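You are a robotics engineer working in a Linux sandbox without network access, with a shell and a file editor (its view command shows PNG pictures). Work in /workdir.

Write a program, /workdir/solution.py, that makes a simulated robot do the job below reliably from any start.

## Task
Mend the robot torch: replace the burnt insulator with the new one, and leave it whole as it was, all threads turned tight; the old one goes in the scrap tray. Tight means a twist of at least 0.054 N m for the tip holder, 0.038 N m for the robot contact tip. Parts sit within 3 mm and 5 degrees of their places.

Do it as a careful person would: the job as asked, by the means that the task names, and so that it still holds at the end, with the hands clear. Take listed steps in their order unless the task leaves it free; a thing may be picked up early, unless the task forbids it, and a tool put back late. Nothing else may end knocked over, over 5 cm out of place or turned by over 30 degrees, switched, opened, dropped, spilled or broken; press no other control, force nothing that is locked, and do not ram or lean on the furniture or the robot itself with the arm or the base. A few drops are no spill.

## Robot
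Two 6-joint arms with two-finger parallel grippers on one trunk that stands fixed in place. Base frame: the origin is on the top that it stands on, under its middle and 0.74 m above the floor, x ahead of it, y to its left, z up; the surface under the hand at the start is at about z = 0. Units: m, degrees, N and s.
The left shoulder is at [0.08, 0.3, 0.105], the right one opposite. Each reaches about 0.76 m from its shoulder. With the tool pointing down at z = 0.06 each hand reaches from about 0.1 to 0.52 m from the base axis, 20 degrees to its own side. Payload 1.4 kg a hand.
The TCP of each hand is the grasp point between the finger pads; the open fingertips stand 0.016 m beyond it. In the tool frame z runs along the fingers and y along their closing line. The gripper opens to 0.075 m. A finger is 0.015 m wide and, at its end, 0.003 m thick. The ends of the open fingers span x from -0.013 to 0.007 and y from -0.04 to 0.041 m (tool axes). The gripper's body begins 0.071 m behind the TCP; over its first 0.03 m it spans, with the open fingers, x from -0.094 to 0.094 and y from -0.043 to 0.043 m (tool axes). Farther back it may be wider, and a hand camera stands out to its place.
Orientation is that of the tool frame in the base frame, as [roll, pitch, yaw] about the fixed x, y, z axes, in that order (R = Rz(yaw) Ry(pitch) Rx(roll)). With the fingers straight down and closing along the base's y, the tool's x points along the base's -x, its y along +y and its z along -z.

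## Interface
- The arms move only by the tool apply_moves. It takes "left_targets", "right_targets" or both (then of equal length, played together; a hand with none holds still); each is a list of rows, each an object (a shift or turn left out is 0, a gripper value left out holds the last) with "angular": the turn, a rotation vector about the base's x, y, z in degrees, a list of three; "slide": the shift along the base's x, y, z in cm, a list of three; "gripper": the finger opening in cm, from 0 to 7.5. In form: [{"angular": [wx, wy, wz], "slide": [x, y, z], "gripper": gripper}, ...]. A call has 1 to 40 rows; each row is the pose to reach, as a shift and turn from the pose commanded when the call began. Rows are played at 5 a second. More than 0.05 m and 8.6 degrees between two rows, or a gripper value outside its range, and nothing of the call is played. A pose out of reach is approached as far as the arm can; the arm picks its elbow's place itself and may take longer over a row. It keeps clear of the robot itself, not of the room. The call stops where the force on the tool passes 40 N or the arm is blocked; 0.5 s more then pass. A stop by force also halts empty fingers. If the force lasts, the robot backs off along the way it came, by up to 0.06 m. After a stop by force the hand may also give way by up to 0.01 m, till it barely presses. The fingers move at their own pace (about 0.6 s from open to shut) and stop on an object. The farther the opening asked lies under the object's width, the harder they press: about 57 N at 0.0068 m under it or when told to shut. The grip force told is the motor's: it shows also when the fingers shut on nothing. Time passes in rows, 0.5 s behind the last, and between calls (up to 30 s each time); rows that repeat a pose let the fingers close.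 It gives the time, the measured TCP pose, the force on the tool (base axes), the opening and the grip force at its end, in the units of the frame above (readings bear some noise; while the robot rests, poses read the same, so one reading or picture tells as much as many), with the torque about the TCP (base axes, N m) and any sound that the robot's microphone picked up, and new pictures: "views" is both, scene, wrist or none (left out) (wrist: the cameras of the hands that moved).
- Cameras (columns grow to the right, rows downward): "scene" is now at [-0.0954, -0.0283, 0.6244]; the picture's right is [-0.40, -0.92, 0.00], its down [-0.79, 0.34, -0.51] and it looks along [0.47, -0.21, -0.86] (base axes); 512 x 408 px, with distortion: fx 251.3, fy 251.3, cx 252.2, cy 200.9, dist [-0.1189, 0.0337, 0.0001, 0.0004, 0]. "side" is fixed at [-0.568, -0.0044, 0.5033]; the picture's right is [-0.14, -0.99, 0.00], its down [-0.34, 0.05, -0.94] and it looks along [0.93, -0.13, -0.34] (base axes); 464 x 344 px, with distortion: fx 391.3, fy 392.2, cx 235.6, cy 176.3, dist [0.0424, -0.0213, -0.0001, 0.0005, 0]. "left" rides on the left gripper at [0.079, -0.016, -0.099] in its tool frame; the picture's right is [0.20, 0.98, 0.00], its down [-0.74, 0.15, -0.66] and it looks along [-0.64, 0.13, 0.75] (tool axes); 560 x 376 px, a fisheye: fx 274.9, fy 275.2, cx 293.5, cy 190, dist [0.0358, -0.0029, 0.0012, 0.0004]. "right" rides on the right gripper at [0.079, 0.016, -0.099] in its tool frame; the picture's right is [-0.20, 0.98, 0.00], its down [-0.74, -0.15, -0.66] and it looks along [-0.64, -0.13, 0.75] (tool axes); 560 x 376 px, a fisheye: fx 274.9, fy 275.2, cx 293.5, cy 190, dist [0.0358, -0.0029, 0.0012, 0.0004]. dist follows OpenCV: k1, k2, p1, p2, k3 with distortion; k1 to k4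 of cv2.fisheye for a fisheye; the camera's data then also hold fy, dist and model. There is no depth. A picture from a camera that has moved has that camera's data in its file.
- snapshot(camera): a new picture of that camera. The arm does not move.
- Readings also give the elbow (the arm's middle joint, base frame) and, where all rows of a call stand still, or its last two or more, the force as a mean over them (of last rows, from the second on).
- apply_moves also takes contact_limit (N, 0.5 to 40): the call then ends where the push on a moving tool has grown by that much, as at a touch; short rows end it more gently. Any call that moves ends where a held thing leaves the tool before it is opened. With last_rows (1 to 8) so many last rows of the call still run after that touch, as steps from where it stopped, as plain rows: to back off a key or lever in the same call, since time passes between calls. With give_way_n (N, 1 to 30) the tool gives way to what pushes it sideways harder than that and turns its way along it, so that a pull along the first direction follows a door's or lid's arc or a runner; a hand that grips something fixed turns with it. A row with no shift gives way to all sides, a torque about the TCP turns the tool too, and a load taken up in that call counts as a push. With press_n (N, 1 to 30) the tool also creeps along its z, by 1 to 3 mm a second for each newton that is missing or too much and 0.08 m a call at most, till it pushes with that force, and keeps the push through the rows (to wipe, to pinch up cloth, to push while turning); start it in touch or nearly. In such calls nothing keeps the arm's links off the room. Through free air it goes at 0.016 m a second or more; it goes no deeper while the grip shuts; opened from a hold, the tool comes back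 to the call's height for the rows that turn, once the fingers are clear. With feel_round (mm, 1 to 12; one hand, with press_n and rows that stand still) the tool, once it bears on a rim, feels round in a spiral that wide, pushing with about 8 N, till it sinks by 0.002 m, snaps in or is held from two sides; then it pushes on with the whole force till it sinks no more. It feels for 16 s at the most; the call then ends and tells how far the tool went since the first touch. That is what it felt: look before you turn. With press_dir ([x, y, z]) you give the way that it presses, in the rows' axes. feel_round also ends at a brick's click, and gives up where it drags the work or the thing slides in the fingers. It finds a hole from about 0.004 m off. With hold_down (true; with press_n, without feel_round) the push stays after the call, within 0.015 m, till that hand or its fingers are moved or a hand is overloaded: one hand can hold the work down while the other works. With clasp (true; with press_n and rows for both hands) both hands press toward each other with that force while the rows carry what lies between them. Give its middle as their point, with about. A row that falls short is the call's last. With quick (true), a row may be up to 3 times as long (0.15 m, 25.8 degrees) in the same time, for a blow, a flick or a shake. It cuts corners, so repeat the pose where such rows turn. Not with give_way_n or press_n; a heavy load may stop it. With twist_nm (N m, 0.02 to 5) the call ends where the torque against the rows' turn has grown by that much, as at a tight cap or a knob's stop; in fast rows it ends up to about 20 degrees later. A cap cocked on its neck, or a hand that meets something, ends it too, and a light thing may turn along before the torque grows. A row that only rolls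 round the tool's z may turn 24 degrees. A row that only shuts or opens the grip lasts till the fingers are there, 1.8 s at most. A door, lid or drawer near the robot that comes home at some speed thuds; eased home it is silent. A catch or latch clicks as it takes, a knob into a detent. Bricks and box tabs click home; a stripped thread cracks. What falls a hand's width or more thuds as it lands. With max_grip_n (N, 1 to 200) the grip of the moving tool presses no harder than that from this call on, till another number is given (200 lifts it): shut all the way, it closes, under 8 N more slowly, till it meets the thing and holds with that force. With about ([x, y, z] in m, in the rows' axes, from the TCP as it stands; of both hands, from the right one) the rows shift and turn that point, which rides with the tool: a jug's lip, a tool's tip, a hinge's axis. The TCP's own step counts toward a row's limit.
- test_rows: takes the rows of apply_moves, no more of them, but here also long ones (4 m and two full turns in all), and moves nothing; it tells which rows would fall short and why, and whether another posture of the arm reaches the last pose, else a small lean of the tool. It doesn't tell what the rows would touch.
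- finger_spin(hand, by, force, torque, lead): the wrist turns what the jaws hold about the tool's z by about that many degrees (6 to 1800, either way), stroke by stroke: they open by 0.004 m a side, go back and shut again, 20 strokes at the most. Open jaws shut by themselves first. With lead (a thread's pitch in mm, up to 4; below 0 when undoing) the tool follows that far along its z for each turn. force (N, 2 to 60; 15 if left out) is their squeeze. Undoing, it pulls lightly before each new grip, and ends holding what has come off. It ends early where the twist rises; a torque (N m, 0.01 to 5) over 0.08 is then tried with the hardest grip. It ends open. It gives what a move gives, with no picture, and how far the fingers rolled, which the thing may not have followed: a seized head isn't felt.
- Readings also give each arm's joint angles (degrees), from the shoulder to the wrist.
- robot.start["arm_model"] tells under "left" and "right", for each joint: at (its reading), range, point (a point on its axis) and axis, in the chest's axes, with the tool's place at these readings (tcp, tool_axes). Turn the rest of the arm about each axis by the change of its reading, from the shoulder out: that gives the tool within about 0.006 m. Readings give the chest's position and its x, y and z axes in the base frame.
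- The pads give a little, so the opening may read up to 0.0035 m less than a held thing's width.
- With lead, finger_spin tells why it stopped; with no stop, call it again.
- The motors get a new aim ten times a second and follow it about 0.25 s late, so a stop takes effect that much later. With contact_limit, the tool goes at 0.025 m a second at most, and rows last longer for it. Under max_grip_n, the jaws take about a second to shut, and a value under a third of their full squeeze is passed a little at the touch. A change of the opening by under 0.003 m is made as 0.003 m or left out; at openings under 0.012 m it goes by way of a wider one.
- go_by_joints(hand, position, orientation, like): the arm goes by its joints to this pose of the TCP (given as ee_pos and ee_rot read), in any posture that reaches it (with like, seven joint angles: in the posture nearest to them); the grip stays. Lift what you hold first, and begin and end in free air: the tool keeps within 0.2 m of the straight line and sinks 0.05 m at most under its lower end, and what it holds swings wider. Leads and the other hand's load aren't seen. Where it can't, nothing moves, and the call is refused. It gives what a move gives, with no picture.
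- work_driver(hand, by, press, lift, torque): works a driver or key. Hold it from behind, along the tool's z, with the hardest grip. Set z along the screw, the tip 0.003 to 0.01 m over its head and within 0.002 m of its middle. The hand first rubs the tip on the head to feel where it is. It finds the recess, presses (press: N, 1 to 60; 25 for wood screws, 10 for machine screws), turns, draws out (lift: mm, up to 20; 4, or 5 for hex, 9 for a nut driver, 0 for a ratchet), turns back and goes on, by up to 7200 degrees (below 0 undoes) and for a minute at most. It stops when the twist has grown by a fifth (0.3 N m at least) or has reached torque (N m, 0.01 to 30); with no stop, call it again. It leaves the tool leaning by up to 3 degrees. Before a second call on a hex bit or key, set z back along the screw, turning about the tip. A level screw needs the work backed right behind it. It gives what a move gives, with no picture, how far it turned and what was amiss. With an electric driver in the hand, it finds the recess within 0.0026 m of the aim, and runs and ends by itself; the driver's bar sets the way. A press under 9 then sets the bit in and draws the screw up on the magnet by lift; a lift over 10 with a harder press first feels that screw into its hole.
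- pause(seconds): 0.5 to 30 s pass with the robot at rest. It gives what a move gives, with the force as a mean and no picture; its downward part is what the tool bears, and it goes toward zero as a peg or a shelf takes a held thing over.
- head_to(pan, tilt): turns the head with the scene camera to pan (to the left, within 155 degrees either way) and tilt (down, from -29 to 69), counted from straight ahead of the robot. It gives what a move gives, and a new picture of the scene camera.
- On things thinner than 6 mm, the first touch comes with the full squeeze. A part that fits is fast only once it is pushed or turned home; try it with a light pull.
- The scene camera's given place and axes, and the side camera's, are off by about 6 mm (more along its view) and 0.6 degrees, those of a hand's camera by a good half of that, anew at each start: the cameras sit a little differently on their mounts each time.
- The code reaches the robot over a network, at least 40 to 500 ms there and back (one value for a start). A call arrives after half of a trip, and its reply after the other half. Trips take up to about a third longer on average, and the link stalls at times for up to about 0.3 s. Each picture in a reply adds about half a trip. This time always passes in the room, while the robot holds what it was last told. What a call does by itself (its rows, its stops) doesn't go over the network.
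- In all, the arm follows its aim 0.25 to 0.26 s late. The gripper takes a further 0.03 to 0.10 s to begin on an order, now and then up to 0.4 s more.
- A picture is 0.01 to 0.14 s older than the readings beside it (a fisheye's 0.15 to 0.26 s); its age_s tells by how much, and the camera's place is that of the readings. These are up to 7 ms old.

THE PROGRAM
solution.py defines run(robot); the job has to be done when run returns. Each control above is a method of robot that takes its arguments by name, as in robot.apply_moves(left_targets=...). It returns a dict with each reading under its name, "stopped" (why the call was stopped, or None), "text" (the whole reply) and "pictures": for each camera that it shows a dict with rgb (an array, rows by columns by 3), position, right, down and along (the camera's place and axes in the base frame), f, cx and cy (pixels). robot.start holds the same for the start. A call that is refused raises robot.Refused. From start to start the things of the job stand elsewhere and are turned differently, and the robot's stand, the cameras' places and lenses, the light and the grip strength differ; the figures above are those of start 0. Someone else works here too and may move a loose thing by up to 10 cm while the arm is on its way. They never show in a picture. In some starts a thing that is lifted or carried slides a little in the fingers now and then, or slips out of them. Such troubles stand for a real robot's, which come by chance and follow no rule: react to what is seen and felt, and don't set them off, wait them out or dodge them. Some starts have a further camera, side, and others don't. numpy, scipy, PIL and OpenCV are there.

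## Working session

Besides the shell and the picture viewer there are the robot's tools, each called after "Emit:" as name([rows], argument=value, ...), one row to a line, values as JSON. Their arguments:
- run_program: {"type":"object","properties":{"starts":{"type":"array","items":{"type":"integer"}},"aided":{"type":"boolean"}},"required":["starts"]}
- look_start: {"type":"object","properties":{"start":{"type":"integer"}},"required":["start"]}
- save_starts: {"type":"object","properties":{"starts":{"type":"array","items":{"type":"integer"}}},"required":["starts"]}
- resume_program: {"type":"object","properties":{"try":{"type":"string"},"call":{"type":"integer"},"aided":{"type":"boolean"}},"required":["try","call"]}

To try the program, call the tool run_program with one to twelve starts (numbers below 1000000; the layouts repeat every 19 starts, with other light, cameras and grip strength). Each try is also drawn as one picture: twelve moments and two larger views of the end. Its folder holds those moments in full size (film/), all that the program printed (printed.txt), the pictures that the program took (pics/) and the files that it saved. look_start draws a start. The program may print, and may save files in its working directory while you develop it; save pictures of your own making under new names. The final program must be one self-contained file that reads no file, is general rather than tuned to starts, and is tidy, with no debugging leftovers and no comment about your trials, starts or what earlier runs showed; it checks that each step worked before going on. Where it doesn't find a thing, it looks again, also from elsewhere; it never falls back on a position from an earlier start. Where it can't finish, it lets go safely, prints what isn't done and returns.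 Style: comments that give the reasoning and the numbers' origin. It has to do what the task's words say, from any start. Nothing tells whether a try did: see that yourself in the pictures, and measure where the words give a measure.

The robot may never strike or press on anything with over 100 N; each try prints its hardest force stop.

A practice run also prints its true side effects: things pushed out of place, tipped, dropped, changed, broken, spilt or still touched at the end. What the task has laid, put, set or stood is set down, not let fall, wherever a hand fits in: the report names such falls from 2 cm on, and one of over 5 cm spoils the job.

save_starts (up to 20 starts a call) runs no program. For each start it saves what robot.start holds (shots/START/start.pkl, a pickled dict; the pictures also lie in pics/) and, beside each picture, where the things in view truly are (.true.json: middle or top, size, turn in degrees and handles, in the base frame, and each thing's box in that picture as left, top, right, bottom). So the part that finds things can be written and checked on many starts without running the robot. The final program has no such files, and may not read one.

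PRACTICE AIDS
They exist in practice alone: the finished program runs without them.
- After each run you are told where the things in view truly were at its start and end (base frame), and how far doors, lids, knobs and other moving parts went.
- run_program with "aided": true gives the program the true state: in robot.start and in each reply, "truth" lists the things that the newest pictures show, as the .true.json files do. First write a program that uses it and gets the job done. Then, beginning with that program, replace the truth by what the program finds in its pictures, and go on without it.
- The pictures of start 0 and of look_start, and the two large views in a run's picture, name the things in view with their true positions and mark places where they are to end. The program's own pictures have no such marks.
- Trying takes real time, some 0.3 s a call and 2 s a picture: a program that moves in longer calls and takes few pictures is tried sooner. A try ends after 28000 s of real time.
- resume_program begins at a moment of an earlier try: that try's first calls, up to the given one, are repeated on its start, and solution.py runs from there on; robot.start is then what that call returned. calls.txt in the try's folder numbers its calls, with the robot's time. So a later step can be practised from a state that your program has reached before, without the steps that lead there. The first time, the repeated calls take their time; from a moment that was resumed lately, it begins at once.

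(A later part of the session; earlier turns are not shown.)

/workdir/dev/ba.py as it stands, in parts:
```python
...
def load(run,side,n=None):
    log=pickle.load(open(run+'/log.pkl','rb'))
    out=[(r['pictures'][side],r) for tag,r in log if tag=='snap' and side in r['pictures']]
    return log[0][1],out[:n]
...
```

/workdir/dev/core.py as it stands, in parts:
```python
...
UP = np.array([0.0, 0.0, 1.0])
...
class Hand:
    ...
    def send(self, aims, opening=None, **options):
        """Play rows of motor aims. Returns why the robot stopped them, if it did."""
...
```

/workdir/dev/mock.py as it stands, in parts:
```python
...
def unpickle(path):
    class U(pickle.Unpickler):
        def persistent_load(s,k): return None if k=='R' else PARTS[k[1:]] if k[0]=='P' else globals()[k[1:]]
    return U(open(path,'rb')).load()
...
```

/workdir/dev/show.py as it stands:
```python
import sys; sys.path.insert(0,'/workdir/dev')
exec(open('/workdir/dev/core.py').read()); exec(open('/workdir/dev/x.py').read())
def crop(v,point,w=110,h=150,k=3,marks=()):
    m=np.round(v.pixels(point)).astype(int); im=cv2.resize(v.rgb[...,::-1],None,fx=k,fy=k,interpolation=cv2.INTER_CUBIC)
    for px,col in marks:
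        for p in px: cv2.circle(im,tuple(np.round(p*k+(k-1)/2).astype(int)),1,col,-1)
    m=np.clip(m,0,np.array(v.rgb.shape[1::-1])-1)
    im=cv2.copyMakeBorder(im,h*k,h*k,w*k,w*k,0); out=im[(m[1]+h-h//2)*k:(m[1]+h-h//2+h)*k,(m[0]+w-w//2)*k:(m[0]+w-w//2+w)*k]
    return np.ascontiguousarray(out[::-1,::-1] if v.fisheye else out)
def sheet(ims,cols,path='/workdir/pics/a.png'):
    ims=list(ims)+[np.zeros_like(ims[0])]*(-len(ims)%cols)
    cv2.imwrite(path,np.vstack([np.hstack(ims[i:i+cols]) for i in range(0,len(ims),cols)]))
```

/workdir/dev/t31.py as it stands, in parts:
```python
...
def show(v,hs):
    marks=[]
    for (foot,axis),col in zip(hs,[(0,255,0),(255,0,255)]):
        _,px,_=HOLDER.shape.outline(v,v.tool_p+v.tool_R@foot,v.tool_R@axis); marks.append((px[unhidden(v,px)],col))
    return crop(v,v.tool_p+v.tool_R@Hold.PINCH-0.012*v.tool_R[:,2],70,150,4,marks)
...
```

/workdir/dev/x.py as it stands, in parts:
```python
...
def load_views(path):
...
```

```bash
cd /workdir; for s in 5 7 11; do echo "=== $s"; cut -c1-210 runs/024_start$s/log.txt | grep -v '^  File' | tail -34; done
```

```text
=== 5
  [205|468s] inspect diffuser at [-151.62  -56.98    9.5 ] -> no
  [205|468s] inspect diffuser at [-94.15 -30.47   9.5 ] -> no
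  [205|468s] inspect diffuser at [-40.64   6.65   9.5 ] -> no
  [205|468s] inspect diffuser at [323.   109.53   9.5 ] -> no
  [205|468s] inspect diffuser at [299.58 173.75   9.5 ] -> no
    ![206] t=472.6 ["left hand out of reach, approached as far as the arm can: row 1 (row 1: the arm would meet the robot's body; short by 0.006 m and 1.0 degrees)"]
  [207|473s] inspect diffuser at [250.37 373.63   9.5 ] -> no
    ![208] t=474.5 ["left hand out of reach, approached as far as the arm can: row 1 (row 1: the arm would meet the robot's body; short by 0.006 m and 1.0 degrees)"]
  [209|475s] inspect diffuser at [291.69 357.49   9.5 ] -> no
  [213|489s] inspect diffuser at [395.42 243.44   9.5 ] -> no *[0.252, 0.316, 0.009] y-108.0 t0
  [217|498s] inspect diffuser at [378.37 270.11   9.5 ] -> no
  [221|506s] inspect diffuser at [335.12 342.03   9.5 ] -> no
  [225|514s] inspect diffuser at [381.36 302.2    9.5 ] -> no
    ![227] t=528.6 ["left hand out of reach, approached as far as the arm can: row 39 (row 39: the arm would meet the robot's body; short by 0.027 m and 7.0 degrees)"]
  [228|529s] inspect diffuser at [-141.98  -88.96    9.5 ] -> no *[0.252, 0.316, 0.009] y-108.0 t0
  [228|529s] inspect diffuser at [-81.64 -49.6    9.5 ] -> no *[0.252, 0.316, 0.009] y-108.0 t0
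>>> While letting go: the diffuser was not found.
  [231|529s] inspect diffuser at [-81.64 -49.6    9.  ] -> no
  [235|529s] inspect diffuser at [-39.74   9.99   9.5 ] -> no
  [235|529s] inspect diffuser at [ 13.1  231.55   9.5 ] -> no
  [235|529s] inspect diffuser at [ 299.36 -219.66    9.5 ] -> no
  [236|529s] inspect diffuser at [-81.68 -49.2    9.5 ] -> no
    ![237] t=551.9 ["left hand out of reach, approached as far as the arm can: row 2 (row 2: the arm would meet the robot's body; short by 0.023 m and 6.0 degrees)"]
  [238|553s] inspect diffuser at [-123.58  -75.14    9.5 ] -> no
  [238|553s] inspect diffuser at [ 12.61 228.04   9.5 ] -> no
  [239|553s] inspect diffuser at [ 285.7  -198.49    9.5 ] -> no
  [239|553s] inspect diffuser at [ 274.76 -228.58    9.5 ] -> no
  [240|553s] inspect diffuser at [-84.26 -87.44   9.5 ] -> no
  [241|553s] inspect diffuser at [-37.76 -67.15   9.5 ] -> no
  [241|553s] inspect diffuser at [ 50.91 -86.8    9.5 ] -> no
  [241|553s] inspect diffuser at [ 30.89 189.78   9.5 ] -> no
  [246|580s] inspect diffuser at [343.09 560.88   9.5 ] -> no
>>> While letting go: the diffuser was not found.
end real 1038s cpu 75s mem 254MB
=== 7
>>> Stopped: the diffuser was not found. Not done: unscrew the tip holder; put the burnt insulator in the tray; fit the new insulator; screw in the tip holder; tighten the contact tip; fit the diffuser; push on
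  [235|577s] inspect diffuser at [ -20.5 -321.2    9. ] -> no *[0.41, -0.102, 0.009] y65.0 t0
  [242|604s] inspect diffuser at [ -44.26 -304.12    9.5 ] -> no *[0.41, -0.102, 0.009] y65.0 t0
  [247|619s] inspect diffuser at [  26.16 -195.45    9.5 ] -> no *[0.41, -0.102, 0.009] y65.0 t0
  [251|625s] inspect diffuser at [  41.61 -186.02    9.5 ] -> no *[0.41, -0.102, 0.009] y65.0 t0
  [255|640s] inspect diffuser at [ 252.45 -226.49    9.5 ] -> no *[0.41, -0.102, 0.009] y65.0 t0
  [260|656s] inspect diffuser at [ 272.94 -221.1     9.5 ] -> no *[0.41, -0.102, 0.009] y65.0 t0
  [262|662s] inspect diffuser at [50.93 -3.96  9.5 ] -> no *[0.41, -0.102, 0.009] y65.0 t0
  [262|662s] inspect diffuser at [9.37 5.52 9.5 ] -> no *[0.41, -0.102, 0.009] y65.0 t0
  [262|662s] inspect diffuser at [ 2.5 37.5  9.5] -> no *[0.41, -0.102, 0.009] y65.0 t0
  [264|666s] inspect diffuser at [66.34 28.62  9.5 ] -> no *[0.41, -0.102, 0.009] y65.0 t0
  [266|673s] inspect diffuser at [ 327.43 -220.21    9.5 ] -> no *[0.41, -0.102, 0.009] y65.0 t0
  [270|684s] inspect diffuser at [ 232.93 -585.81    9.5 ] -> no *[0.41, -0.102, 0.009] y65.0 t0
  [274|694s] inspect diffuser at [ 373.4  -268.22    9.5 ] -> no *[0.41, -0.102, 0.009] y65.0 t0
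  [278|703s] inspect diffuser at [ 402.3  -247.94    9.5 ] -> no *[0.41, -0.102, 0.009] y65.0 t0
  [282|712s] inspect diffuser at [ 406.11 -107.83    9.5 ] -> no *[0.41, -0.102, 0.009] y65.0 t0
  [288|729s] inspect diffuser at [  -2.27 -354.51    9.5 ] -> no *[0.41, -0.102, 0.009] y65.0 t0
>>> While letting go: the diffuser was not found.
  [298|744s] inspect diffuser at [  -2.27 -354.51    9.  ] -> no *[0.41, -0.102, 0.009] y65.0 t0
  [304|760s] inspect diffuser at [   4.38 -252.21    9.5 ] -> no *[0.41, -0.102, 0.009] y65.0 t0
  [308|774s] inspect diffuser at [ 207.98 -276.34    9.5 ] -> no *[0.41, -0.102, 0.009] y65.0 t0
  [310|782s] inspect diffuser at [51.18 -4.49  9.5 ] -> no *[0.41, -0.102, 0.009] y65.0 t0
  [312|789s] inspect diffuser at [ 328.38 -221.2     9.5 ] -> no *[0.41, -0.102, 0.009] y65.0 t0
  [312|789s] inspect diffuser at [5.01 3.89 9.5 ] -> no *[0.41, -0.102, 0.009] y65.0 t0
  [316|799s] inspect diffuser at [ 340.22 -167.52    9.5 ] -> no *[0.41, -0.102, 0.009] y65.0 t0
  [318|806s] inspect diffuser at [63.94 36.17  9.5 ] -> no *[0.41, -0.102, 0.009] y65.0 t0
  [322|820s] inspect diffuser at [ 350.17 -569.01    9.5 ] -> no *[0.41, -0.102, 0.009] y65.0 t0
  [326|830s] inspect diffuser at [ 404.67 -246.46    9.5 ] -> no *[0.41, -0.102, 0.009] y65.0 t0
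  [330|840s] inspect diffuser at [ 407.29 -108.29    9.5 ] -> foot [358.79 -69.08  10.02] axis [-0.97  0.26 -0.  ] share 0.71 *[0.41, -0.102, 0.009] y65.0 t0
  [332|847s] hold tip holder d=[ 0.05 -0.02  0.15] a=[-0.   -2.09] s=0.85 *[0.246, 0.052, 0.045] y-121.0 t88
  [334|850s] hold tip holder d=[-0.13 -0.08  0.55] a=[-0.   -2.75] s=0.86 *[0.246, 0.05, 0.015] y-122.0 t88
  [336|853s] let go at [265.25  34.61  10.  ] r=0.40
>>> While letting go: the tip holder is not standing.
end real 1476s cpu 48s mem 265MB
=== 11
  [169|369s] inspect tip holder at [ 300.62 -263.2     6.18] -> foot [ 264.71 -222.8     9.81] axis [ 0.64 -0.77 -0.07] share 0.82 *[0.284, -0.236, 0.008] y41.0 t94
  [173|381s] inspect diffuser at [ 304.98 -317.44    9.  ] -> foot [ 301.81 -318.69    0.  ] axis [-0. -0.  1.] share 0.91 *[0.307, -0.316, 0.009] y-74.0 t0
  [181|395s] grip tip holder w=10.6 lean 59.5 tilt 4 yaw -58 at [ 262.56 -223.49    9.31]
  [183|398s] hold tip holder d=[-0.64  0.12 -0.71] a=[ 0.28 -1.95] s=0.82 *[0.284, -0.237, 0.022] y41.0 t93
  [185|402s] inspect diffuser at [ 301.81 -318.69    9.  ] -> no *[0.307, -0.316, 0.009] y-74.0 t0
  [190|410s] inspect diffuser at [ 305.03 -319.99    9.5 ] -> no *[0.307, -0.316, 0.009] y-74.0 t0
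  [194|420s] inspect diffuser at [ 318.68 -356.92    9.5 ] -> no *[0.307, -0.316, 0.009] y-74.0 t0
  [198|429s] inspect diffuser at [ 357.61 -334.93    9.5 ] -> no *[0.307, -0.316, 0.009] y-74.0 t0
  [202|439s] inspect diffuser at [ 389.98 -309.34    9.5 ] -> no *[0.307, -0.316, 0.009] y-74.0 t0
  [206|451s] inspect diffuser at [ 257.69 -231.96    9.5 ] -> no *[0.307, -0.316, 0.009] y-74.0 t0
  [206|451s] inspect diffuser at [ 328.96 -219.13    9.5 ] -> no *[0.307, -0.316, 0.009] y-74.0 t0
  [210|461s] inspect diffuser at [ 411.97 -284.79    9.5 ] -> no *[0.307, -0.316, 0.009] y-74.0 t0
  [214|477s] inspect diffuser at [ 168.67 -303.59    9.5 ] -> no *[0.307, -0.316, 0.009] y-74.0 t0
  [216|484s] inspect diffuser at [ 402.14 -110.56    9.5 ] -> no *[0.307, -0.316, 0.009] y-74.0 t0
  [220|498s] inspect diffuser at [  56.83 -181.61    9.5 ] -> no *[0.307, -0.316, 0.009] y-74.0 t0
  [224|510s] inspect diffuser at [   7.43 -237.24    9.5 ] -> no *[0.307, -0.316, 0.009] y-74.0 t0
  [224|510s] inspect diffuser at [51.82  2.52  9.5 ] -> no *[0.307, -0.316, 0.009] y-74.0 t0
  [224|510s] inspect diffuser at [67.74 52.36  9.5 ] -> no *[0.307, -0.316, 0.009] y-74.0 t0
    ![225] t=516.0 ["right hand out of reach, approached as far as the arm can: row 5 (row 5: the arm would meet the robot's body; short by 0.023 m and 3.0 degrees)"]
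  [228|527s] inspect diffuser at [-94.18  31.47   9.5 ] -> no *[0.307, -0.316, 0.009] y-74.0 t0
  [228|527s] inspect diffuser at [ 12.22 245.11   9.5 ] -> no *[0.307, -0.316, 0.009] y-74.0 t0
Traceback (most recent call last):
<run_path>.Trouble: the diffuser was not found

>>> Stopped: the diffuser was not found. Not done: unscrew the tip holder; put the burnt insulator in the tray; fit the new insulator; screw in the tip holder; tighten the contact tip; fit the diffuser; push on
  [235|527s] inspect diffuser at [ 12.22 245.11   9.  ] -> no
  [236|527s] inspect diffuser at [ 16.86 243.56   9.5 ] -> no
  [236|527s] inspect diffuser at [112.88 204.6    9.5 ] -> no
  [236|527s] inspect diffuser at [ 3.67 39.02  9.5 ] -> no
  [240|554s] inspect diffuser at [ 163.13 -101.33    9.5 ] -> foot [ 326.25 -214.3    16.29] axis [ 0.62 -0.78  0.01] share 0.60 *[0.307, -0.316, 0.009] y-74.0 t0
  [242|560s] hold tip holder d=[-0.48  0.2  -0.65] a=[0.29 0.33] s=0.70 | wide d=[-0.6   0.18 -0.44] a=[ 0.28 -0.7 ] s=0.70 *[0.238, -0.31, 0.054] y116.0 t4
  [244|564s] hold tip holder d=[-0.53  0.16 -0.62] a=[0.28 0.91] s=0.75 *[0.24, -0.31, 0.025] y116.0 t4
  [246|567s] let go at [ 232.79 -312.53    0.  ] r=0.18
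end real 918s cpu 38s mem 253MB
```

```bash
cd /workdir; for s in 5 7; do echo "=== $s"; cut -c1-200 runs/024_start$s/log.txt | grep -v '^  File' | awk '/^3 unscrew/{f=1} f' | head -16; done; echo; echo == 3;  cut -c1-200 runs/024_start3/log.txt | grep -v '^  File' | awk '/^3 unscrew/{f=1} f' | head -40;  echo == 6;  cut -c1-200 runs/024_start6/log.txt | head -30
```

```text
=== 5
3 unscrew the tip holder (call 59, real 189s)
  [104|226s] grip tip holder w=11.2 lean -5.1 tilt 0 yaw -0 at [309.31 191.91  77.  ]
  [107|230s] hold tip holder d=[0.12 0.15 2.14] a=[0.25 0.2 ] s=0.82 *[0.316, 0.195, 0.109] y46.0 t0
  TEST DROP tip holder from [312.7  213.84 106.43]
>>> Trying again: the tip holder left the fingers.
  [112|236s] seat tip holder dz=5.5 share 0.00 *[0.334, 0.301, 0.008] y66.0 t93
  [116|244s] inspect tip holder at [312.55 213.96  53.  ] -> foot [323.59 279.85   7.2 ] axis [ 0.39  0.92 -0.02] share 0.70 *[0.334, 0.301, 0.008] y66.0 t93
  [121|262s] inspect diffuser at [248.67 314.98   9.  ] -> foot [248.54 314.51   0.  ] axis [-0.  0.  1.] share 0.94 *[0.252, 0.316, 0.009] y-108.0 t0
  [130|275s] grip tip holder w=10.5 lean 59.6 tilt 2 yaw 61 at [319.14 280.52   7.17]
  [132|278s] hold tip holder d=[ 1.04 -0.17  0.56] a=[-0.49 -0.92] s=0.87 *[0.332, 0.302, 0.02] y49.0 t94
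  [136|287s] inspect diffuser at [248.54 314.51   9.  ] -> no *[0.252, 0.316, 0.009] y-108.0 t0
  [141|297s] inspect diffuser at [259.05 319.6    9.5 ] -> no *[0.252, 0.316, 0.009] y-108.0 t0
  [145|308s] inspect diffuser at [335.87 234.76   9.5 ] -> no *[0.252, 0.316, 0.009] y-108.0 t0
  [149|318s] inspect diffuser at [388.11 339.13   9.5 ] -> no *[0.252, 0.316, 0.009] y-108.0 t0
  [153|329s] inspect diffuser at [263.96 151.87   9.5 ] -> no *[0.252, 0.316, 0.009] y-108.0 t0
  [155|335s] inspect diffuser at [400.72 228.15   9.5 ] -> no *[0.252, 0.316, 0.009] y-108.0 t0
=== 7
3 unscrew the tip holder (call 102, real 321s)
  [146|342s] grip tip holder w=11.4 lean -5.1 tilt 0 yaw -0 at [ 300.51 -190.92   77.  ]
  [149|346s] hold tip holder d=[-0.3  -0.23  0.08] a=[-0.   -0.32] s=0.76 *[0.3, -0.182, 0.109] y134.0 t0
  TEST DROP tip holder from [ 324.24 -180.6   101.53]
    ![151] t=349.3 ['heard: thud']
>>> Trying again: the tip holder left the fingers.
  [154|354s] seat tip holder dz=5.6 share 0.00 *[0.34, -0.147, 0.008] y137.0 t94
  [158|362s] inspect tip holder at [ 323.91 -180.03   53.  ] -> foot [ 328.16 -169.51   11.31] axis [ 0.72  0.69 -0.1 ] share 0.92 *[0.34, -0.147, 0.008] y137.0 t94
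  [162|373s] inspect diffuser at [ 411.52 -110.98    9.  ] -> foot [ 412.68 -112.59    0.  ] axis [-0. -0.  1.] share 0.93 *[0.41, -0.102, 0.009] y65.0 t0
  [166|381s] grip tip holder w=10.7 lean 0.9 tilt 90 yaw 13 at [ 327.51 -169.93   11.16]
  [168|384s] hold tip holder d=[-0.24  0.26 -0.51] a=[-0.01 -0.33] s=0.84 *[0.341, -0.147, 0.025] y137.0 t94
  [172|393s] inspect diffuser at [ 412.68 -112.59    9.  ] -> no
  [177|403s] inspect diffuser at [ 420.06 -115.02    9.5 ] -> no *[0.41, -0.102, 0.009] y65.0 t0
  [179|409s] inspect diffuser at [ 337.49 -230.07    9.5 ] -> no *[0.41, -0.102, 0.009] y65.0 t0
  [183|417s] inspect diffuser at [ 380.78 -273.66    9.5 ] -> no *[0.41, -0.102, 0.009] y65.0 t0
  [187|426s] inspect diffuser at [ 260.69 -229.59    9.5 ] -> no *[0.41, -0.102, 0.009] y65.0 t0

== 3
3 unscrew the tip holder (call 55, real 218s)
  [99|246s] grip tip holder w=11.3 lean 5.9 tilt 0 yaw -0 at [378.12 251.2   77.  ]
  [102|250s] hold tip holder d=[-0.18 -0.13 -0.07] a=[-0.32 -0.45] s=0.69 | wide d=[-1.91  0.24  2.13] a=[0.11 1.1 ] s=0.75 *[0.384, 0.265, 0.108] y43.0 t0
  TEST DROP tip holder from [397.71 383.34  73.32]
>>> Trying again: the tip holder left the fingers.
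  [109|263s] inspect tip holder at [397.41 384.3   53.  ] -> no *[0.378, 0.404, 0.013] y48.0 t62
  [115|278s] inspect tip holder at [345.83 397.87  29.55] -> no *[0.378, 0.404, 0.013] y48.0 t62
  [120|291s] inspect tip holder at [350.89 398.47  29.55] -> no *[0.378, 0.404, 0.013] y48.0 t62
Traceback (most recent call last):
<run_path>.Trouble: the tip holder was not found

>>> Stopped: the tip holder was not found. Not done: unscrew the tip holder; put the burnt insulator in the tray; fit the new insulator; screw in the tip holder; tighten the contact tip; fit the diffu
end real 560s cpu 15s mem 253MB
== 6
0 find the torch and the parts (call 0, real 0s)
  [27|49s] offset [-0.    0.4  -1.22  0.77 -1.01 -0.17] mount [ 2.89  0.87 -1.08 -0.61 -0.26 -0.03] torch [386.39 263.31   0.  ] [0.384, 0.267, 0.095] cloud 174
1 take off the nozzle (call 27, real 90s)
  [31|63s] grip nozzle w=26.3 lean 14.2 tilt 0 yaw -0 at [386.4  263.34  48.  ]
    ![32] t=65.8 ['heard: pop']
  [34|70s] hold nozzle d=[-0.08 -0.13 -1.03] a=[-0.11 -1.25] s=0.90 *[0.383, 0.267, 0.192] y-135.0 t1
  [36|76s] hold nozzle d=[-0.16 -0.13 -0.47] a=[-0.22 -1.68] s=0.85 *[0.248, 0.27, 0.08] y-93.0 t0
  [38|80s] hold nozzle d=[-0.21 -0.1  -0.47] a=[-0.24 -1.49] s=0.81 *[0.247, 0.271, 0.051] y-93.0 t0
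  [40|83s] let go at [250.25 268.05   0.  ] r=0.19
2 take off the diffuser (call 42, real 152s)
>>> Trying again: the fingers did not close on the diffuser.
>>> Trying again: the fingers did not close on the diffuser.
>>> Trying again: the fingers did not close on the diffuser.
>>> Trying again: the fingers did not close on the diffuser.
>>> Trying again: the fingers did not close on the diffuser.
>>> Trying again: the fingers did not close on the diffuser.
>>> Trying again: the fingers did not close on the diffuser.
>>> Trying again: the fingers did not close on the diffuser.
>>> Trying again: the fingers did not close on the diffuser.
>>> Trying again: the fingers did not close on the diffuser.
>>> Trying again: the fingers did not close on the diffuser.
>>> Trying again: the fingers did not close on the diffuser.
>>> Trying again: the fingers did not close on the diffuser.
>>> Trying again: the fingers did not close on the diffuser.
Traceback (most recent call last):
  File "solution.py", line 1964, in g
  File "solution.py", line 1827, in <lambda>
  File "solution.py", line 1822, in shift
<run_path>.Trouble: the diffuser kept going astray
```

```bash
cd /workdir; cat src/b_hand.py; sed -n 1,228p src/a_geom.py
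```

```text
# ---------------------------------------------------------------- the arm

class Hand:
    """One arm, moved in terms of its true (calibrated) pose.

    The joints rest about half a degree behind their aim, on the side that they came from, so the
    aim is led by that much in each joint's direction of travel and brought back at the end. What
    they still miss by (a load, an error in the gravity balance) is learnt from move to move.
    """

    FRICTION = np.array([0.40, 0.52, 0.52, 0.42, 0.42, 0.42])  # degrees of lag, from joint readings
    PLAY = 0.12  # degrees by which the first joint's link trails its motor, from pictures
    MARGIN = 1.5  # degrees kept from the joints' ends, room for the lead
    # The camera's nominal place and axes (right, down, along) on the left gripper; the right is mirrored.
    CAMERA_AT = np.array([79.0, -16.4, -99.4]) * MM
    CAMERA_AXES = np.array([[0.2029, 0.9792, 0.0], [-0.7386, 0.1530, -0.6566], [-0.6430, 0.1332, 0.7542]]).T

    def __init__(self, robot, side):
        self.robot, self.side = robot, side
        self.motors = Chain(robot.start, side)  # as the robot reckons
        self.chain = Chain(robot.start, side)  # as it stands in the room
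        self.offset = np.zeros(6)  # true joint angles less the motors' readings
        self.mount = np.zeros(6)  # the camera's error on the gripper: mm and degrees
        self.sag = np.zeros(6)
        self.slack = 0.0  # where the first joint stands in its play, -1 to 1
        self.motor = None
        self._read(robot.start)
        self.aim = self.motor

    def _read(self, reply):
        """Take the readings. Pose and joints are each rounded, so both go into the motor angles."""
        get = lambda name: np.array(reply[f"{self.side}_{name}"], float)
        q = get("joint angles")[Chain.JOINTS]
        p, R, J = (a[0] for a in self.motors.jacobian(q))
        read_R = Rotation.from_euler("xyz", get("ee_rot"), degrees=True).as_matrix()
        weight = np.r_[[1 / (0.08 * MM)] * 3, [1 / np.radians(0.04)] * 3]
        miss = np.r_[get("ee_pos") - p, np.radians(turn_of(read_R @ R.T))] * weight
        A = J * weight[:, None]
        q = q + np.linalg.solve(A.T @ A + np.eye(6) / 0.04 ** 2, A.T @ miss)
        if self.motor is not None:
            self.slack = float(np.clip(self.slack + (q[0] - self.motor[0]) / self.PLAY, -1, 1))
        self.motor = q
        self.q = q - np.eye(6)[0] * self.PLAY * self.slack
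        self.force, self.torque = get("contact_force"), get("torque")
        self.width = float(get("grip_width"))
        self.reply = reply

    def pose(self, q=None):
        return self.chain.pose((self.q if q is None else q) + self.offset)

    def yaw(self):
        return bearing(self.pose()[1][:, 1]) - 90

    def joints_for(self, p, R, margin=MARGIN):
        """Joint angles for rows of true poses; NaN for those out of reach."""
        q = self.chain.solve(p, R) - self.offset
        with np.errstate(invalid="ignore"):
            q[~((q > self.chain.low + margin) & (q < self.chain.high - margin)).all(1)] = np.nan
        return q

    def reaches(self, p, R):
        return bool(np.isfinite(self.joints_for(p, R)).all())

    def leant(self, p, R):
        """R, leant outward as far as the arm needs to reach p (a steep hand reaches neither high nor far).

        Where that doesn't help, the hand gives up its own lean first.
        """
        leans = turn(np.arange(0, 45, 3.0)[:, None] * heading(bearing(p - self.chain.foot) - 90))
        Rs = np.vstack([leans @ R, leans @ tool_axes(bearing(R[:, 1]) - 90)])
        reached = np.isfinite(self.joints_for(np.tile(p, (len(Rs), 1)), Rs)[:, 0])
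        return Rs[reached.argmax()]

    def camera(self, mount=None):
        """The camera's place and axes in the tool frame."""
        mount = self.mount if mount is None else mount
        flip = np.array([1.0, 1.0 if self.side == "left" else -1.0, 1.0])
        axes = Rotation.from_matrix(flip[:, None] * self.CAMERA_AXES * flip[[1, 0, 2]]).as_matrix()
        return self.CAMERA_AT * flip + mount[:3] * MM, turn(mount[3:]) @ axes

    def send(self, aims, opening=None, **options):
        """Play rows of motor aims. Returns why the robot stopped them, if it did."""
        path = [self.aim]
        for aim in aims:
            (p0, p1), (R0, R1) = self.motors.pose(np.array([path[-1], aim]))
            parts = int(max(norm(p1 - p0) / 0.045, norm(turn_of(R1 @ R0.T)) / 8.3)) + 1  # a row's limits
            path += list(np.linspace(path[-1], aim, parts + 1)[1:])
        p, R = self.motors.pose(np.array(path))
        for first in range(0, len(path) - 1, 40):
            last = min(first + 40, len(path) - 1)
            rows = [{"slide": ((p[k] - p[first]) * 100).tolist(), "angular": turn_of(R[k] @ R[first].T).tolist()}
                    for k in range(first + 1, last + 1)]
            if opening is not None:
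                rows[0]["gripper"] = float(opening * 100)
            reply = self.robot.apply_moves(**{f"{self.side}_targets": rows}, **options)
            self._read(reply)
            stopped = reply["stopped"] or ("out of reach" if "out of reach" in reply["text"] else None)
            if stopped:
                self.aim = self.motor
                return stopped
            self.aim = path[last]
        return None

    def follow(self, path, free=True, **options):
        """Run along rows of joint angles, leading each joint against its friction. `free`: touching nothing."""
        lead, aims = np.zeros(6), []
        for before, q in zip(np.vstack([self.q, path]), path):
            lead = np.clip(lead + (q - before) / 0.07, -1, 1)
            aims.append(q + self.sag + lead * self.FRICTION)
        stopped = self.send(aims + [aims[-1], path[-1] + self.sag], **options)
        if free and not stopped:
            self.sag = np.clip(self.sag + 0.4 * (path[-1] - self.q) * (np.abs(lead) == 1), -1, 1)
        return stopped

    def line(self, p, R, step, start=None):
        """Joint angles along the straight way to a true pose, `step` metres a row; NaN where out of reach."""
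        p0, R0 = self.pose() if start is None else start
        spin = turn_of(R @ R0.T)
        count = int(max(norm(p - p0) / step, norm(spin) / 7.5)) + 1
        f = np.arange(1, count + 1)[:, None] / count
        return self.joints_for(p0 + f * (p - p0), turn(f * spin) @ R0, margin=-1.0)

    def move(self, p, R, step=0.015, **options):
        path = self.line(p, R, step)
        if not np.isfinite(path).all():
            raise Trouble("a pose on the way is out of the arm's reach")
        return self.follow(path, **options)

    def settle(self, p, R, point, within=0.5 * MM, tries=6):
        """Nudge the arm till a point of the tool is where this pose puts it. Each nudge scatters by about 0.7 mm."""
        for _ in range(tries):
            now_p, now_R = self.pose()
            miss = now_p - p + (now_R - R) @ point
            if norm(miss[:2]) < within and abs(miss[2]) < 2 * within and norm(turn_of(R @ now_R.T)) < 0.8:
                break
            self.move(p, R)
            within *= 1.1

    def grip(self, opening, force=None):
        options = {} if force is None else {"max_grip_n": force}
        self.send([self.aim], opening, **options)

    def look(self):
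        """A picture from the hand's camera at rest, posed by the calibrated arm."""
        self.send([self.aim], views="wrist")
        pictures = self.reply["pictures"] or self.robot.snapshot(camera=self.side)["pictures"]
        view = View(pictures[self.side])
        view.q, view.width = self.q, self.width
        self.place(view)
        return view

    def place(self, view):
        view.tool_p, view.tool_R = self.pose(view.q)
        at, axes = self.camera()
        view.p, view.R = view.tool_p + view.tool_R @ at, view.tool_R @ axes
        view.hidden = gripper_mask(view, at, axes, 1)
import copy
import itertools

import cv2
import numpy as np
from scipy.ndimage import distance_transform_edt, gaussian_filter1d, map_coordinates
from scipy.spatial import cKDTree
from scipy.spatial.transform import Rotation

MM = 0.001
UP = np.array([0.0, 0.0, 1.0])


class Trouble(Exception):
    """A step did not work out; the message says which."""


class Astray(Trouble):
    """A part is not where it should be, in the fingers or on its place. The step can be tried again."""


# ---------------------------------------------------------------- geometry

def turn(degrees):
    """Rotation matrices of rotation vectors in degrees."""
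    return Rotation.from_rotvec(np.array(degrees, float), degrees=True).as_matrix()


def turn_of(matrix):
    return Rotation.from_matrix(matrix).as_rotvec(degrees=True)


def unit(v):
    v = np.asarray(v, float)
    return v / (np.linalg.norm(v, axis=-1, keepdims=True) + 1e-12)


def norm(v):
    return float(np.linalg.norm(v))


def heading(degrees):
    return np.array([np.cos(np.radians(degrees)), np.sin(np.radians(degrees)), 0.0])


def bearing(v):
    return float(np.degrees(np.arctan2(v[1], v[0])))


def angle_between(a, b):
    return float(np.degrees(np.arccos(np.clip(unit(a) @ unit(b), -1, 1))))


def wrap(degrees):
    return (degrees + 180.0) % 360.0 - 180.0


def at_height(point, z):
    return np.array([point[0], point[1], z])


def tool_axes(yaw, lean=0.0, toward=None):
    """Fingers down, the camera looking along `yaw`; then leant so the tips point out along `toward`."""
    toward = yaw if toward is None else toward
    return turn(heading(toward - 90) * lean) @ turn(UP * yaw) @ np.diag([-1.0, 1.0, -1.0])


class Chain:
    """An arm's nominal kinematics over its six real joints (the model's third one is a dummy)."""

    JOINTS = [0, 1, 3, 4, 5, 6]

    def __init__(self, start, side):
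        model = start["arm_model"][side]
        chest, axes = np.array(start["chest position"]), np.array(start["chest axes"]).T
        self.home = np.array(model["at"])[self.JOINTS]
        self.low, self.high = np.array(model["range"])[self.JOINTS].T
        self.points = chest + np.array(model["point"])[self.JOINTS] @ axes.T
        self.axes = unit(np.array(model["axis"])[self.JOINTS] @ axes.T)
        self.tcp = chest + axes @ model["tcp"]
        self.tool = Rotation.from_matrix(axes @ np.array(model["tool_axes"]).T).as_matrix()
        self.shift(np.eye(3), np.zeros(3))

    def shift(self, R, t):
        """Turn and shift the whole arm."""
        self.points, self.axes = self.points @ R.T + t, self.axes @ R.T
        self.tcp, self.tool = R @ self.tcp + t, R @ self.tool
        self.foot = at_height(self.points[0], 0.0)
        self._cross = np.array([np.cross(np.eye(3), a) for a in self.axes])

    def frames(self, q):
        """TCP, tool axes, and a point and the axis of each joint, for rows of joint angles."""
        a = np.radians(np.atleast_2d(q) - self.home)[:, :, None, None]
        steps = np.eye(3) + np.sin(a) * self._cross + (1 - np.cos(a)) * (self._cross @ self._cross)
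        R, t = np.tile(np.eye(3), (len(a), 1, 1)), np.zeros((len(a), 3))
        points, axes = [], []
        for k in range(6):
            points.append(R @ self.points[k] + t)
            axes.append(R @ self.axes[k])
            R = R @ steps[:, k]
            t = points[-1] - R @ self.points[k]
        return R @ self.tcp + t, R @ self.tool, np.stack(points, 1), np.stack(axes, 1)

    def pose(self, q):
        p, R, _, _ = self.frames(q)
        return (p[0], R[0]) if np.ndim(q) == 1 else (p, R)

    def jacobian(self, q):
        """Shift (m) and turn (rad) of the tool per degree of each joint."""
        p, R, points, axes = self.frames(q)
        J = np.concatenate([np.cross(axes, p[:, None] - points), axes], 2).transpose(0, 2, 1)
        return p, R, np.radians(J)

    def solve(self, p, R, seed=None):
        """Joint angles for rows of poses (Newton's method); NaN where there is no solution."""
        p = np.atleast_2d(p)
        R = np.broadcast_to(R, (len(p), 3, 3))
        if seed is None:
            # The elbow-up posture, swung toward the target and rolled like it.
            q = np.tile([0.0, 5.0, 100.0, 60.0, 90.0, 0.0], (len(p), 1))
            out = p - self.foot
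            swing = np.degrees(np.arctan2(out[:, 1], out[:, 0]))
            yaw = np.degrees(np.arctan2(-R[:, 0, 1], R[:, 1, 1]))
            q[:, 0] = swing * np.sign(self.axes[0, 2])
            q[:, 5] = wrap(yaw - swing) * -np.sign(self.axes[5] @ self.tool[:, 2])
        else:
            q = np.array(np.broadcast_to(seed, (len(p), 6)), float)
        for _ in range(25):
            now_p, now_R, J = self.jacobian(q)
            miss = np.c_[p - now_p, np.radians(turn_of(R @ now_R.transpose(0, 2, 1)))]
            solved = np.abs(miss).max(1) < 1e-6
            if solved.all():
                break
            Jt = J.transpose(0, 2, 1)
            step = np.linalg.solve(Jt @ J + 1e-10 * np.eye(6), Jt @ miss[:, :, None])[:, :, 0]
            q += step * np.minimum(1, 20 / (np.abs(step).max(1, keepdims=True) + 1e-9))
        q[~solved] = np.nan
        return q


class View:
    """One picture with its lens and its camera's pose (columns of R: right, down, along)."""

    def __init__(self, picture):
        self.rgb = np.asarray(picture["rgb"])
        self.focal = np.array([picture["f"], picture.get("fy", picture["f"])], float)
        self.centre = np.array([picture["cx"], picture["cy"]], float)
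        self.dist = np.r_[picture.get("dist", []), np.zeros(5)][:5]
        self.fisheye = picture.get("model") == "fisheye"
        self.hidden = self.carried = np.zeros(self.rgb.shape[:2], bool)  # where the hand and its load are in the way
        self.p = np.array(picture["position"], float)
        self.R = Rotation.from_matrix(np.array([picture[k] for k in ("right", "down", "along")]).T).as_matrix()

    def _spread(self, angle):
        s, k = angle * angle, self.dist
        return 1 + s * (k[0] + s * (k[1] + s * (k[2] + s * k[3])))

    def _bend(self, xy):
        k1, k2, p1, p2, k3 = self.dist
        x, y = xy[..., 0], xy[..., 1]
        s = x * x + y * y
        radial = 1 + s * (k1 + s * (k2 + s * k3))
        return np.stack([x * radial + 2 * p1 * x * y + p2 * (s + 2 * x * x),
                         y * radial + 2 * p2 * x * y + p1 * (s + 2 * y * y)], -1)

    def lens(self, local):
        """Pixels of points given in the camera's axes."""
        if self.fisheye:
            r = np.hypot(local[..., 0], local[..., 1]) + 1e-12
            angle = np.arctan2(r, local[..., 2])
            return self.centre + self.focal * local[..., :2] * (angle * self._spread(angle) / r)[..., None]
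        return self.centre + self.focal * self._bend(local[..., :2] / np.maximum(local[..., 2:], 1e-3))

    def pixels(self, points):
        return self.lens((np.asarray(points, float) - self.p) @ self.R)

    def local_rays(self, pixels):
        seen = (np.asarray(pixels, float) - self.centre) / self.focal
        if self.fisheye:
            r = np.linalg.norm(seen, axis=-1, keepdims=True) + 1e-12
            angle = r
            for _ in range(8):
                angle = r / self._spread(angle)
            return np.concatenate([seen * np.sin(angle) / r, np.cos(angle)], -1)
        xy = seen
        for _ in range(20):
            xy = xy + seen - self._bend(xy)
        return unit(np.concatenate([xy, np.ones_like(xy[..., :1])], -1))

    def rays(self, pixels):
        return self.local_rays(pixels) @ self.R.T

    def on_plane(self, pixels, z):
        """Where the rays of these pixels meet the level z."""
        rays = self.rays(pixels)
        return self.p + rays * (z - self.p[2]) / np.minimum(rays[..., 2:], -1e-3)

    def shows(self, pixels, margin=3):
        """Inside the picture and, in a fisheye, inside its image circle (about 290 px across from the middle)."""
        h, w = self.rgb.shape[:2]
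        u, v = pixels[..., 0], pixels[..., 1]
        inside = (u >= margin) & (v >= margin) & (u < w - margin) & (v < h - margin)
        if self.fisheye:
            inside &= np.linalg.norm((pixels - self.centre) / self.focal, axis=-1) < 1.05
        return inside


def sample(image, pixels):
    """Bilinear values of a float image at an array of pixels; colour images give a last axis."""
    where = [pixels[..., 1], pixels[..., 0]]
    if image.ndim == 2:
        return map_coordinates(image, where, order=1, mode="nearest")
    return np.stack([map_coordinates(image[..., c], where, order=1, mode="nearest")
                     for c in range(image.shape[2])], -1)


def peak(values, offsets):
    """Place (refined by a parabola) and height of each row's maximum."""
    k = np.clip(values.argmax(1), 1, len(offsets) - 2)
    a, b, c = (values[np.arange(len(k)), k + d] for d in (-1, 0, 1))
    shift = np.clip(0.5 * (a - c) / np.minimum(a - 2 * b + c, -1e-9), -1, 1)
    return offsets[k] + shift * (offsets[1] - offsets[0]), b


def slopes(function, x, step):
    """Value and Jacobian of a vector function by forward differences."""
    value = function(x)
    return value, np.stack([(function(x + step * e) - value) / step for e in np.eye(len(x))], -1)
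```

```bash
cd /workdir; ls runs/024_start6 runs/024_start6/film; cat > dev/t40.py <<'E'
exec(open('/workdir/dev/show.py').read())
L=pickle.load(open('/workdir/runs/024_start6/send.pkl','rb'))
for e in L:
    if 28<=e['n']<=52: print(e['n'],e['t'],e['p']*1000,'w',e['w'],e['opening'],e['o'],e['F'],e['stop'])
V=load_views('/workdir/runs/024_start6/all.views')
print([(v.n,v.stage) for v in V])
sheet([np.ascontiguousarray(v.rgb[::-1,::-1,::-1]) for v in V[-4:]],2)
for t in V[-1].truth: print(t)
E
python3 dev/t40.py
```

```text
runs/024_start6:
1.ck
2.ck
all.views
calls.txt
film
film.png
log.txt
pics
printed.txt
send.pkl
solution.py

runs/024_start6/film:
00_0s.png
01_14s.png
02_33s.png
03_49s.png
04_75s.png
05_98s.png
06_109s.png
07_130s.png
08_161s.png
09_194s.png
10_230s.png
11_262s.png
28 58.0 [384.59 264.34 114.93] w 0.041 0.0407 {} [-0.6 -0.5  0.9] None
29 60.0 [382.79 263.86  99.19] w 0.041 None {'contact_limit': 10} [ 0.   0.7 -0.7] None
30 61.4 [384.25 263.64  99.29] w 0.041 None {} [0.9 0.  0.4] None
31 62.8 [384.25 263.5   99.2 ] w 0.0263 0.0 {'max_grip_n': 50} [-1.6  0.  -0.1] None
32 65.8 [382.94 263.3  126.83] w 0.0263 None {} [ 1.1  0.4 -1.3] None
33 69.3 [382.3  263.   195.46] w 0.0263 None {} [-0.1  0.3 -1.4] None
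34 70.3 [382.3  263.09 195.46] w 0.0263 None {'views': 'wrist'} [-1.2 -0.6 -2.4] None
35 75.0 [248.34 266.83  84.56] w 0.0263 None {} [-0.1 -1.2 -1.3] None
36 76.0 [248.33 266.79  84.55] w 0.0263 None {'views': 'wrist'} [ 0.1 -1.1 -1.7] None
37 78.6 [248.28 267.01  55.65] w 0.0263 None {} [-1.1 -0.4 -1.6] None
38 79.7 [248.34 266.95  55.59] w 0.0263 None {'views': 'wrist'} [-0.6 -0.6 -1.6] None
39 81.9 [248.87 266.79  51.16] w 0.0263 None {} [ 0.4 -0.8  2. ] None
40 83.1 [250.26 266.63  51.44] w 0.0403 0.0407 {} [ 1.3 -0.5  0.7] None
41 85.1 [250.42 266.52  77.09] w 0.0403 None {} [-0.5 -0.2 -1. ] None
42 86.2 [250.55 266.5   77.06] w 0.0403 None {'views': 'wrist'} [-0.4 -0.7 -1. ] None
43 90.7 [386.12 262.4  128.24] w 0.0343 0.034 {} [-1.1 -0.3 -1.2] None
44 92.5 [385.98 262.42 113.61] w 0.0343 None {'contact_limit': 10} [-1.4 -0.1 -1. ] None
45 93.9 [384.82 262.42 114.54] w 0.0343 None {} [-0.8 -0.5 -0.7] None
46 95.4 [386.37 263.01 114.44] w 0.0343 None {} [-0.7  0.   0. ] None
47 97.6 [386.24 262.68 114.27] w 0.0116 0.0 {'max_grip_n': 25} [ 0.2  1.2 -0.2] None
48 98.8 [386.08 262.71 115.04] w 0.0336 0.034 {} [-0.7  0.   0.6] None
49 103.0 [387.18 263.01 130.49] w 0.0336 0.034 {} [-0.5  0.1  0. ] None
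50 105.1 [386.76 263.3  113.4 ] w 0.0336 None {'contact_limit': 10} [ 1.3 -0.6  0.1] None
51 106.5 [385.48 263.05 113.77] w 0.0336 None {} [ 0.1  0.9 -0.7] None
52 108.7 [385.32 262.48 113.7 ] w 0.0118 0.0 {'max_grip_n': 25} [-1.5 -0.4  0.7] None
[(3, 0), (5, 0), (7, 0), (10, 0), (12, 0), (14, 0), (16, 0), (18, 0), (20, 0), (23, 0), (25, 0), (27, 0), (34, 1), (36, 1), (38, 1), (42, 1)]
{'name': 'new insulator', 'centre': [0.409, 0.187, 0.006], 'size': [0.02, 0.02, 0.012], 'yaw': -14.0, 'tilt': 0, 'foot_top_z': [0.0, 0.012]}
{'name': 'tip holder', 'centre': [0.384, 0.267, 0.093], 'size': [0.017, 0.019, 0.04], 'yaw': -135.0, 'tilt': 0, 'foot_top_z': [0.073, 0.113]}
{'name': 'robot contact tip', 'centre': [0.384, 0.267, 0.123], 'size': [0.012, 0.012, 0.035], 'yaw': -135.0, 'tilt': 0, 'foot_top_z': [0.105, 0.14]}
{'name': 'long gas nozzle', 'centre': [0.248, 0.271, 0.047], 'size': [0.027, 0.027, 0.094], 'yaw': -93.0, 'tilt': 0, 'foot_top_z': [0.0, 0.094]}
{'name': 'burnt insulator', 'centre': [0.383, 0.267, 0.076], 'size': [0.02, 0.02, 0.012], 'yaw': -135.0, 'tilt': 0, 'foot_top_z': [0.07, 0.082]}
{'name': 'scrap', 'top': [0.206, 0.085, 0.004], 'size': [0.124, 0.094], 'yaw': -147.0}
{'name': 'scrap tray', 'centre': [0.206, 0.085, 0.013], 'size': [0.13, 0.1, 0.025], 'yaw': -147.0, 'tilt': 0, 'foot_top_z': [0.0, 0.025]}
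{'name': 'parts block', 'centre': [0.524, 0.314, 0.009], 'size': [0.12, 0.044, 0.018], 'yaw': -153.0, 'tilt': 0, 'foot_top_z': [0.0, 0.018]}
{'name': 'leaflet', 'centre': [0.676, 0.115, 0.133], 'size': [0.42, 0.193, 0.265], 'yaw': -123.0, 'tilt': 0, 'foot_top_z': [0.0, 0.265]}
```

View /workdir/pics/a.png

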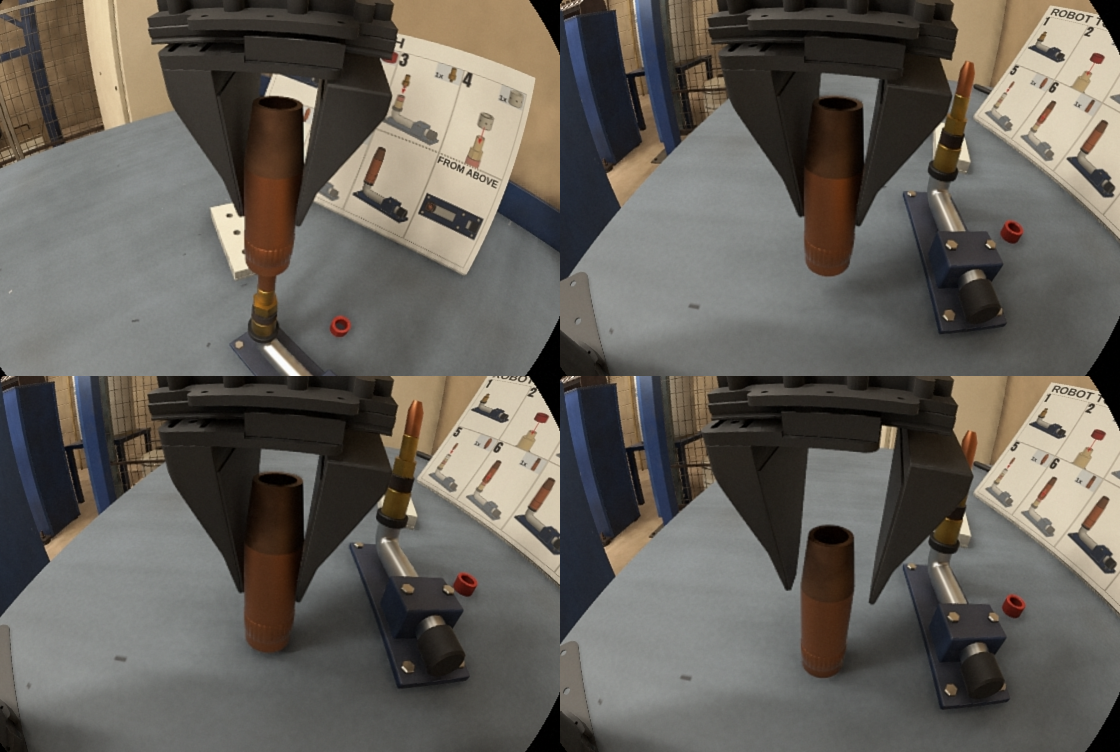

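```bash
cd /workdir; ls -d runs/*_start6 ; for d in runs/*_start6; do echo $d; grep -i -m4 'diffuser\|nozzle' $d/log.txt | cut -c1-170; done; cat runs/024_start6/printed.txt | tail -5; cat > dev/t40.py <<'E'
exec(open('/workdir/dev/show.py').read())
V=load_views('/workdir/runs/024_start6/all.views')
for v in V[-6:]:
    print(v.n,[ (t['name'],t.get('centre')) for t in v.truth if 'diff' in t['name']])
j=unpickle('/workdir/runs/024_start6/2.ck')[1]
ims=[crop(V[-4],j['torch']+UP*0.13,110,150,4),crop(V[-3],j['torch']+UP*0.11,110,150,4),crop(V[-1],np.array([.25,.268,.08]),110,150,4)]
sheet(ims,3)
E
python3 dev/t40.py
```

```text
runs/024_start6
runs/024_start6
1 take off the nozzle (call 27, real 90s)
  [31|63s] grip nozzle w=26.3 lean 14.2 tilt 0 yaw -0 at [386.4  263.34  48.  ]
  [34|70s] hold nozzle d=[-0.08 -0.13 -1.03] a=[-0.11 -1.25] s=0.90 *[0.383, 0.267, 0.192] y-135.0 t1
  [36|76s] hold nozzle d=[-0.16 -0.13 -0.47] a=[-0.22 -1.68] s=0.85 *[0.248, 0.27, 0.08] y-93.0 t0
Trying again: the fingers did not close on the diffuser.
Trying again: the fingers did not close on the diffuser.
Trying again: the fingers did not close on the diffuser.
Trying again: the fingers did not close on the diffuser.
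Stopped: the diffuser kept going astray. Not done: take off the diffuser; unscrew the tip holder; put the burnt insulator in the tray; fit the new insulator; screw in the tip holder; tighten the contact tip; fit the diffuser; push on the nozzle.
25 []
27 []
34 []
36 []
38 []
42 []
```

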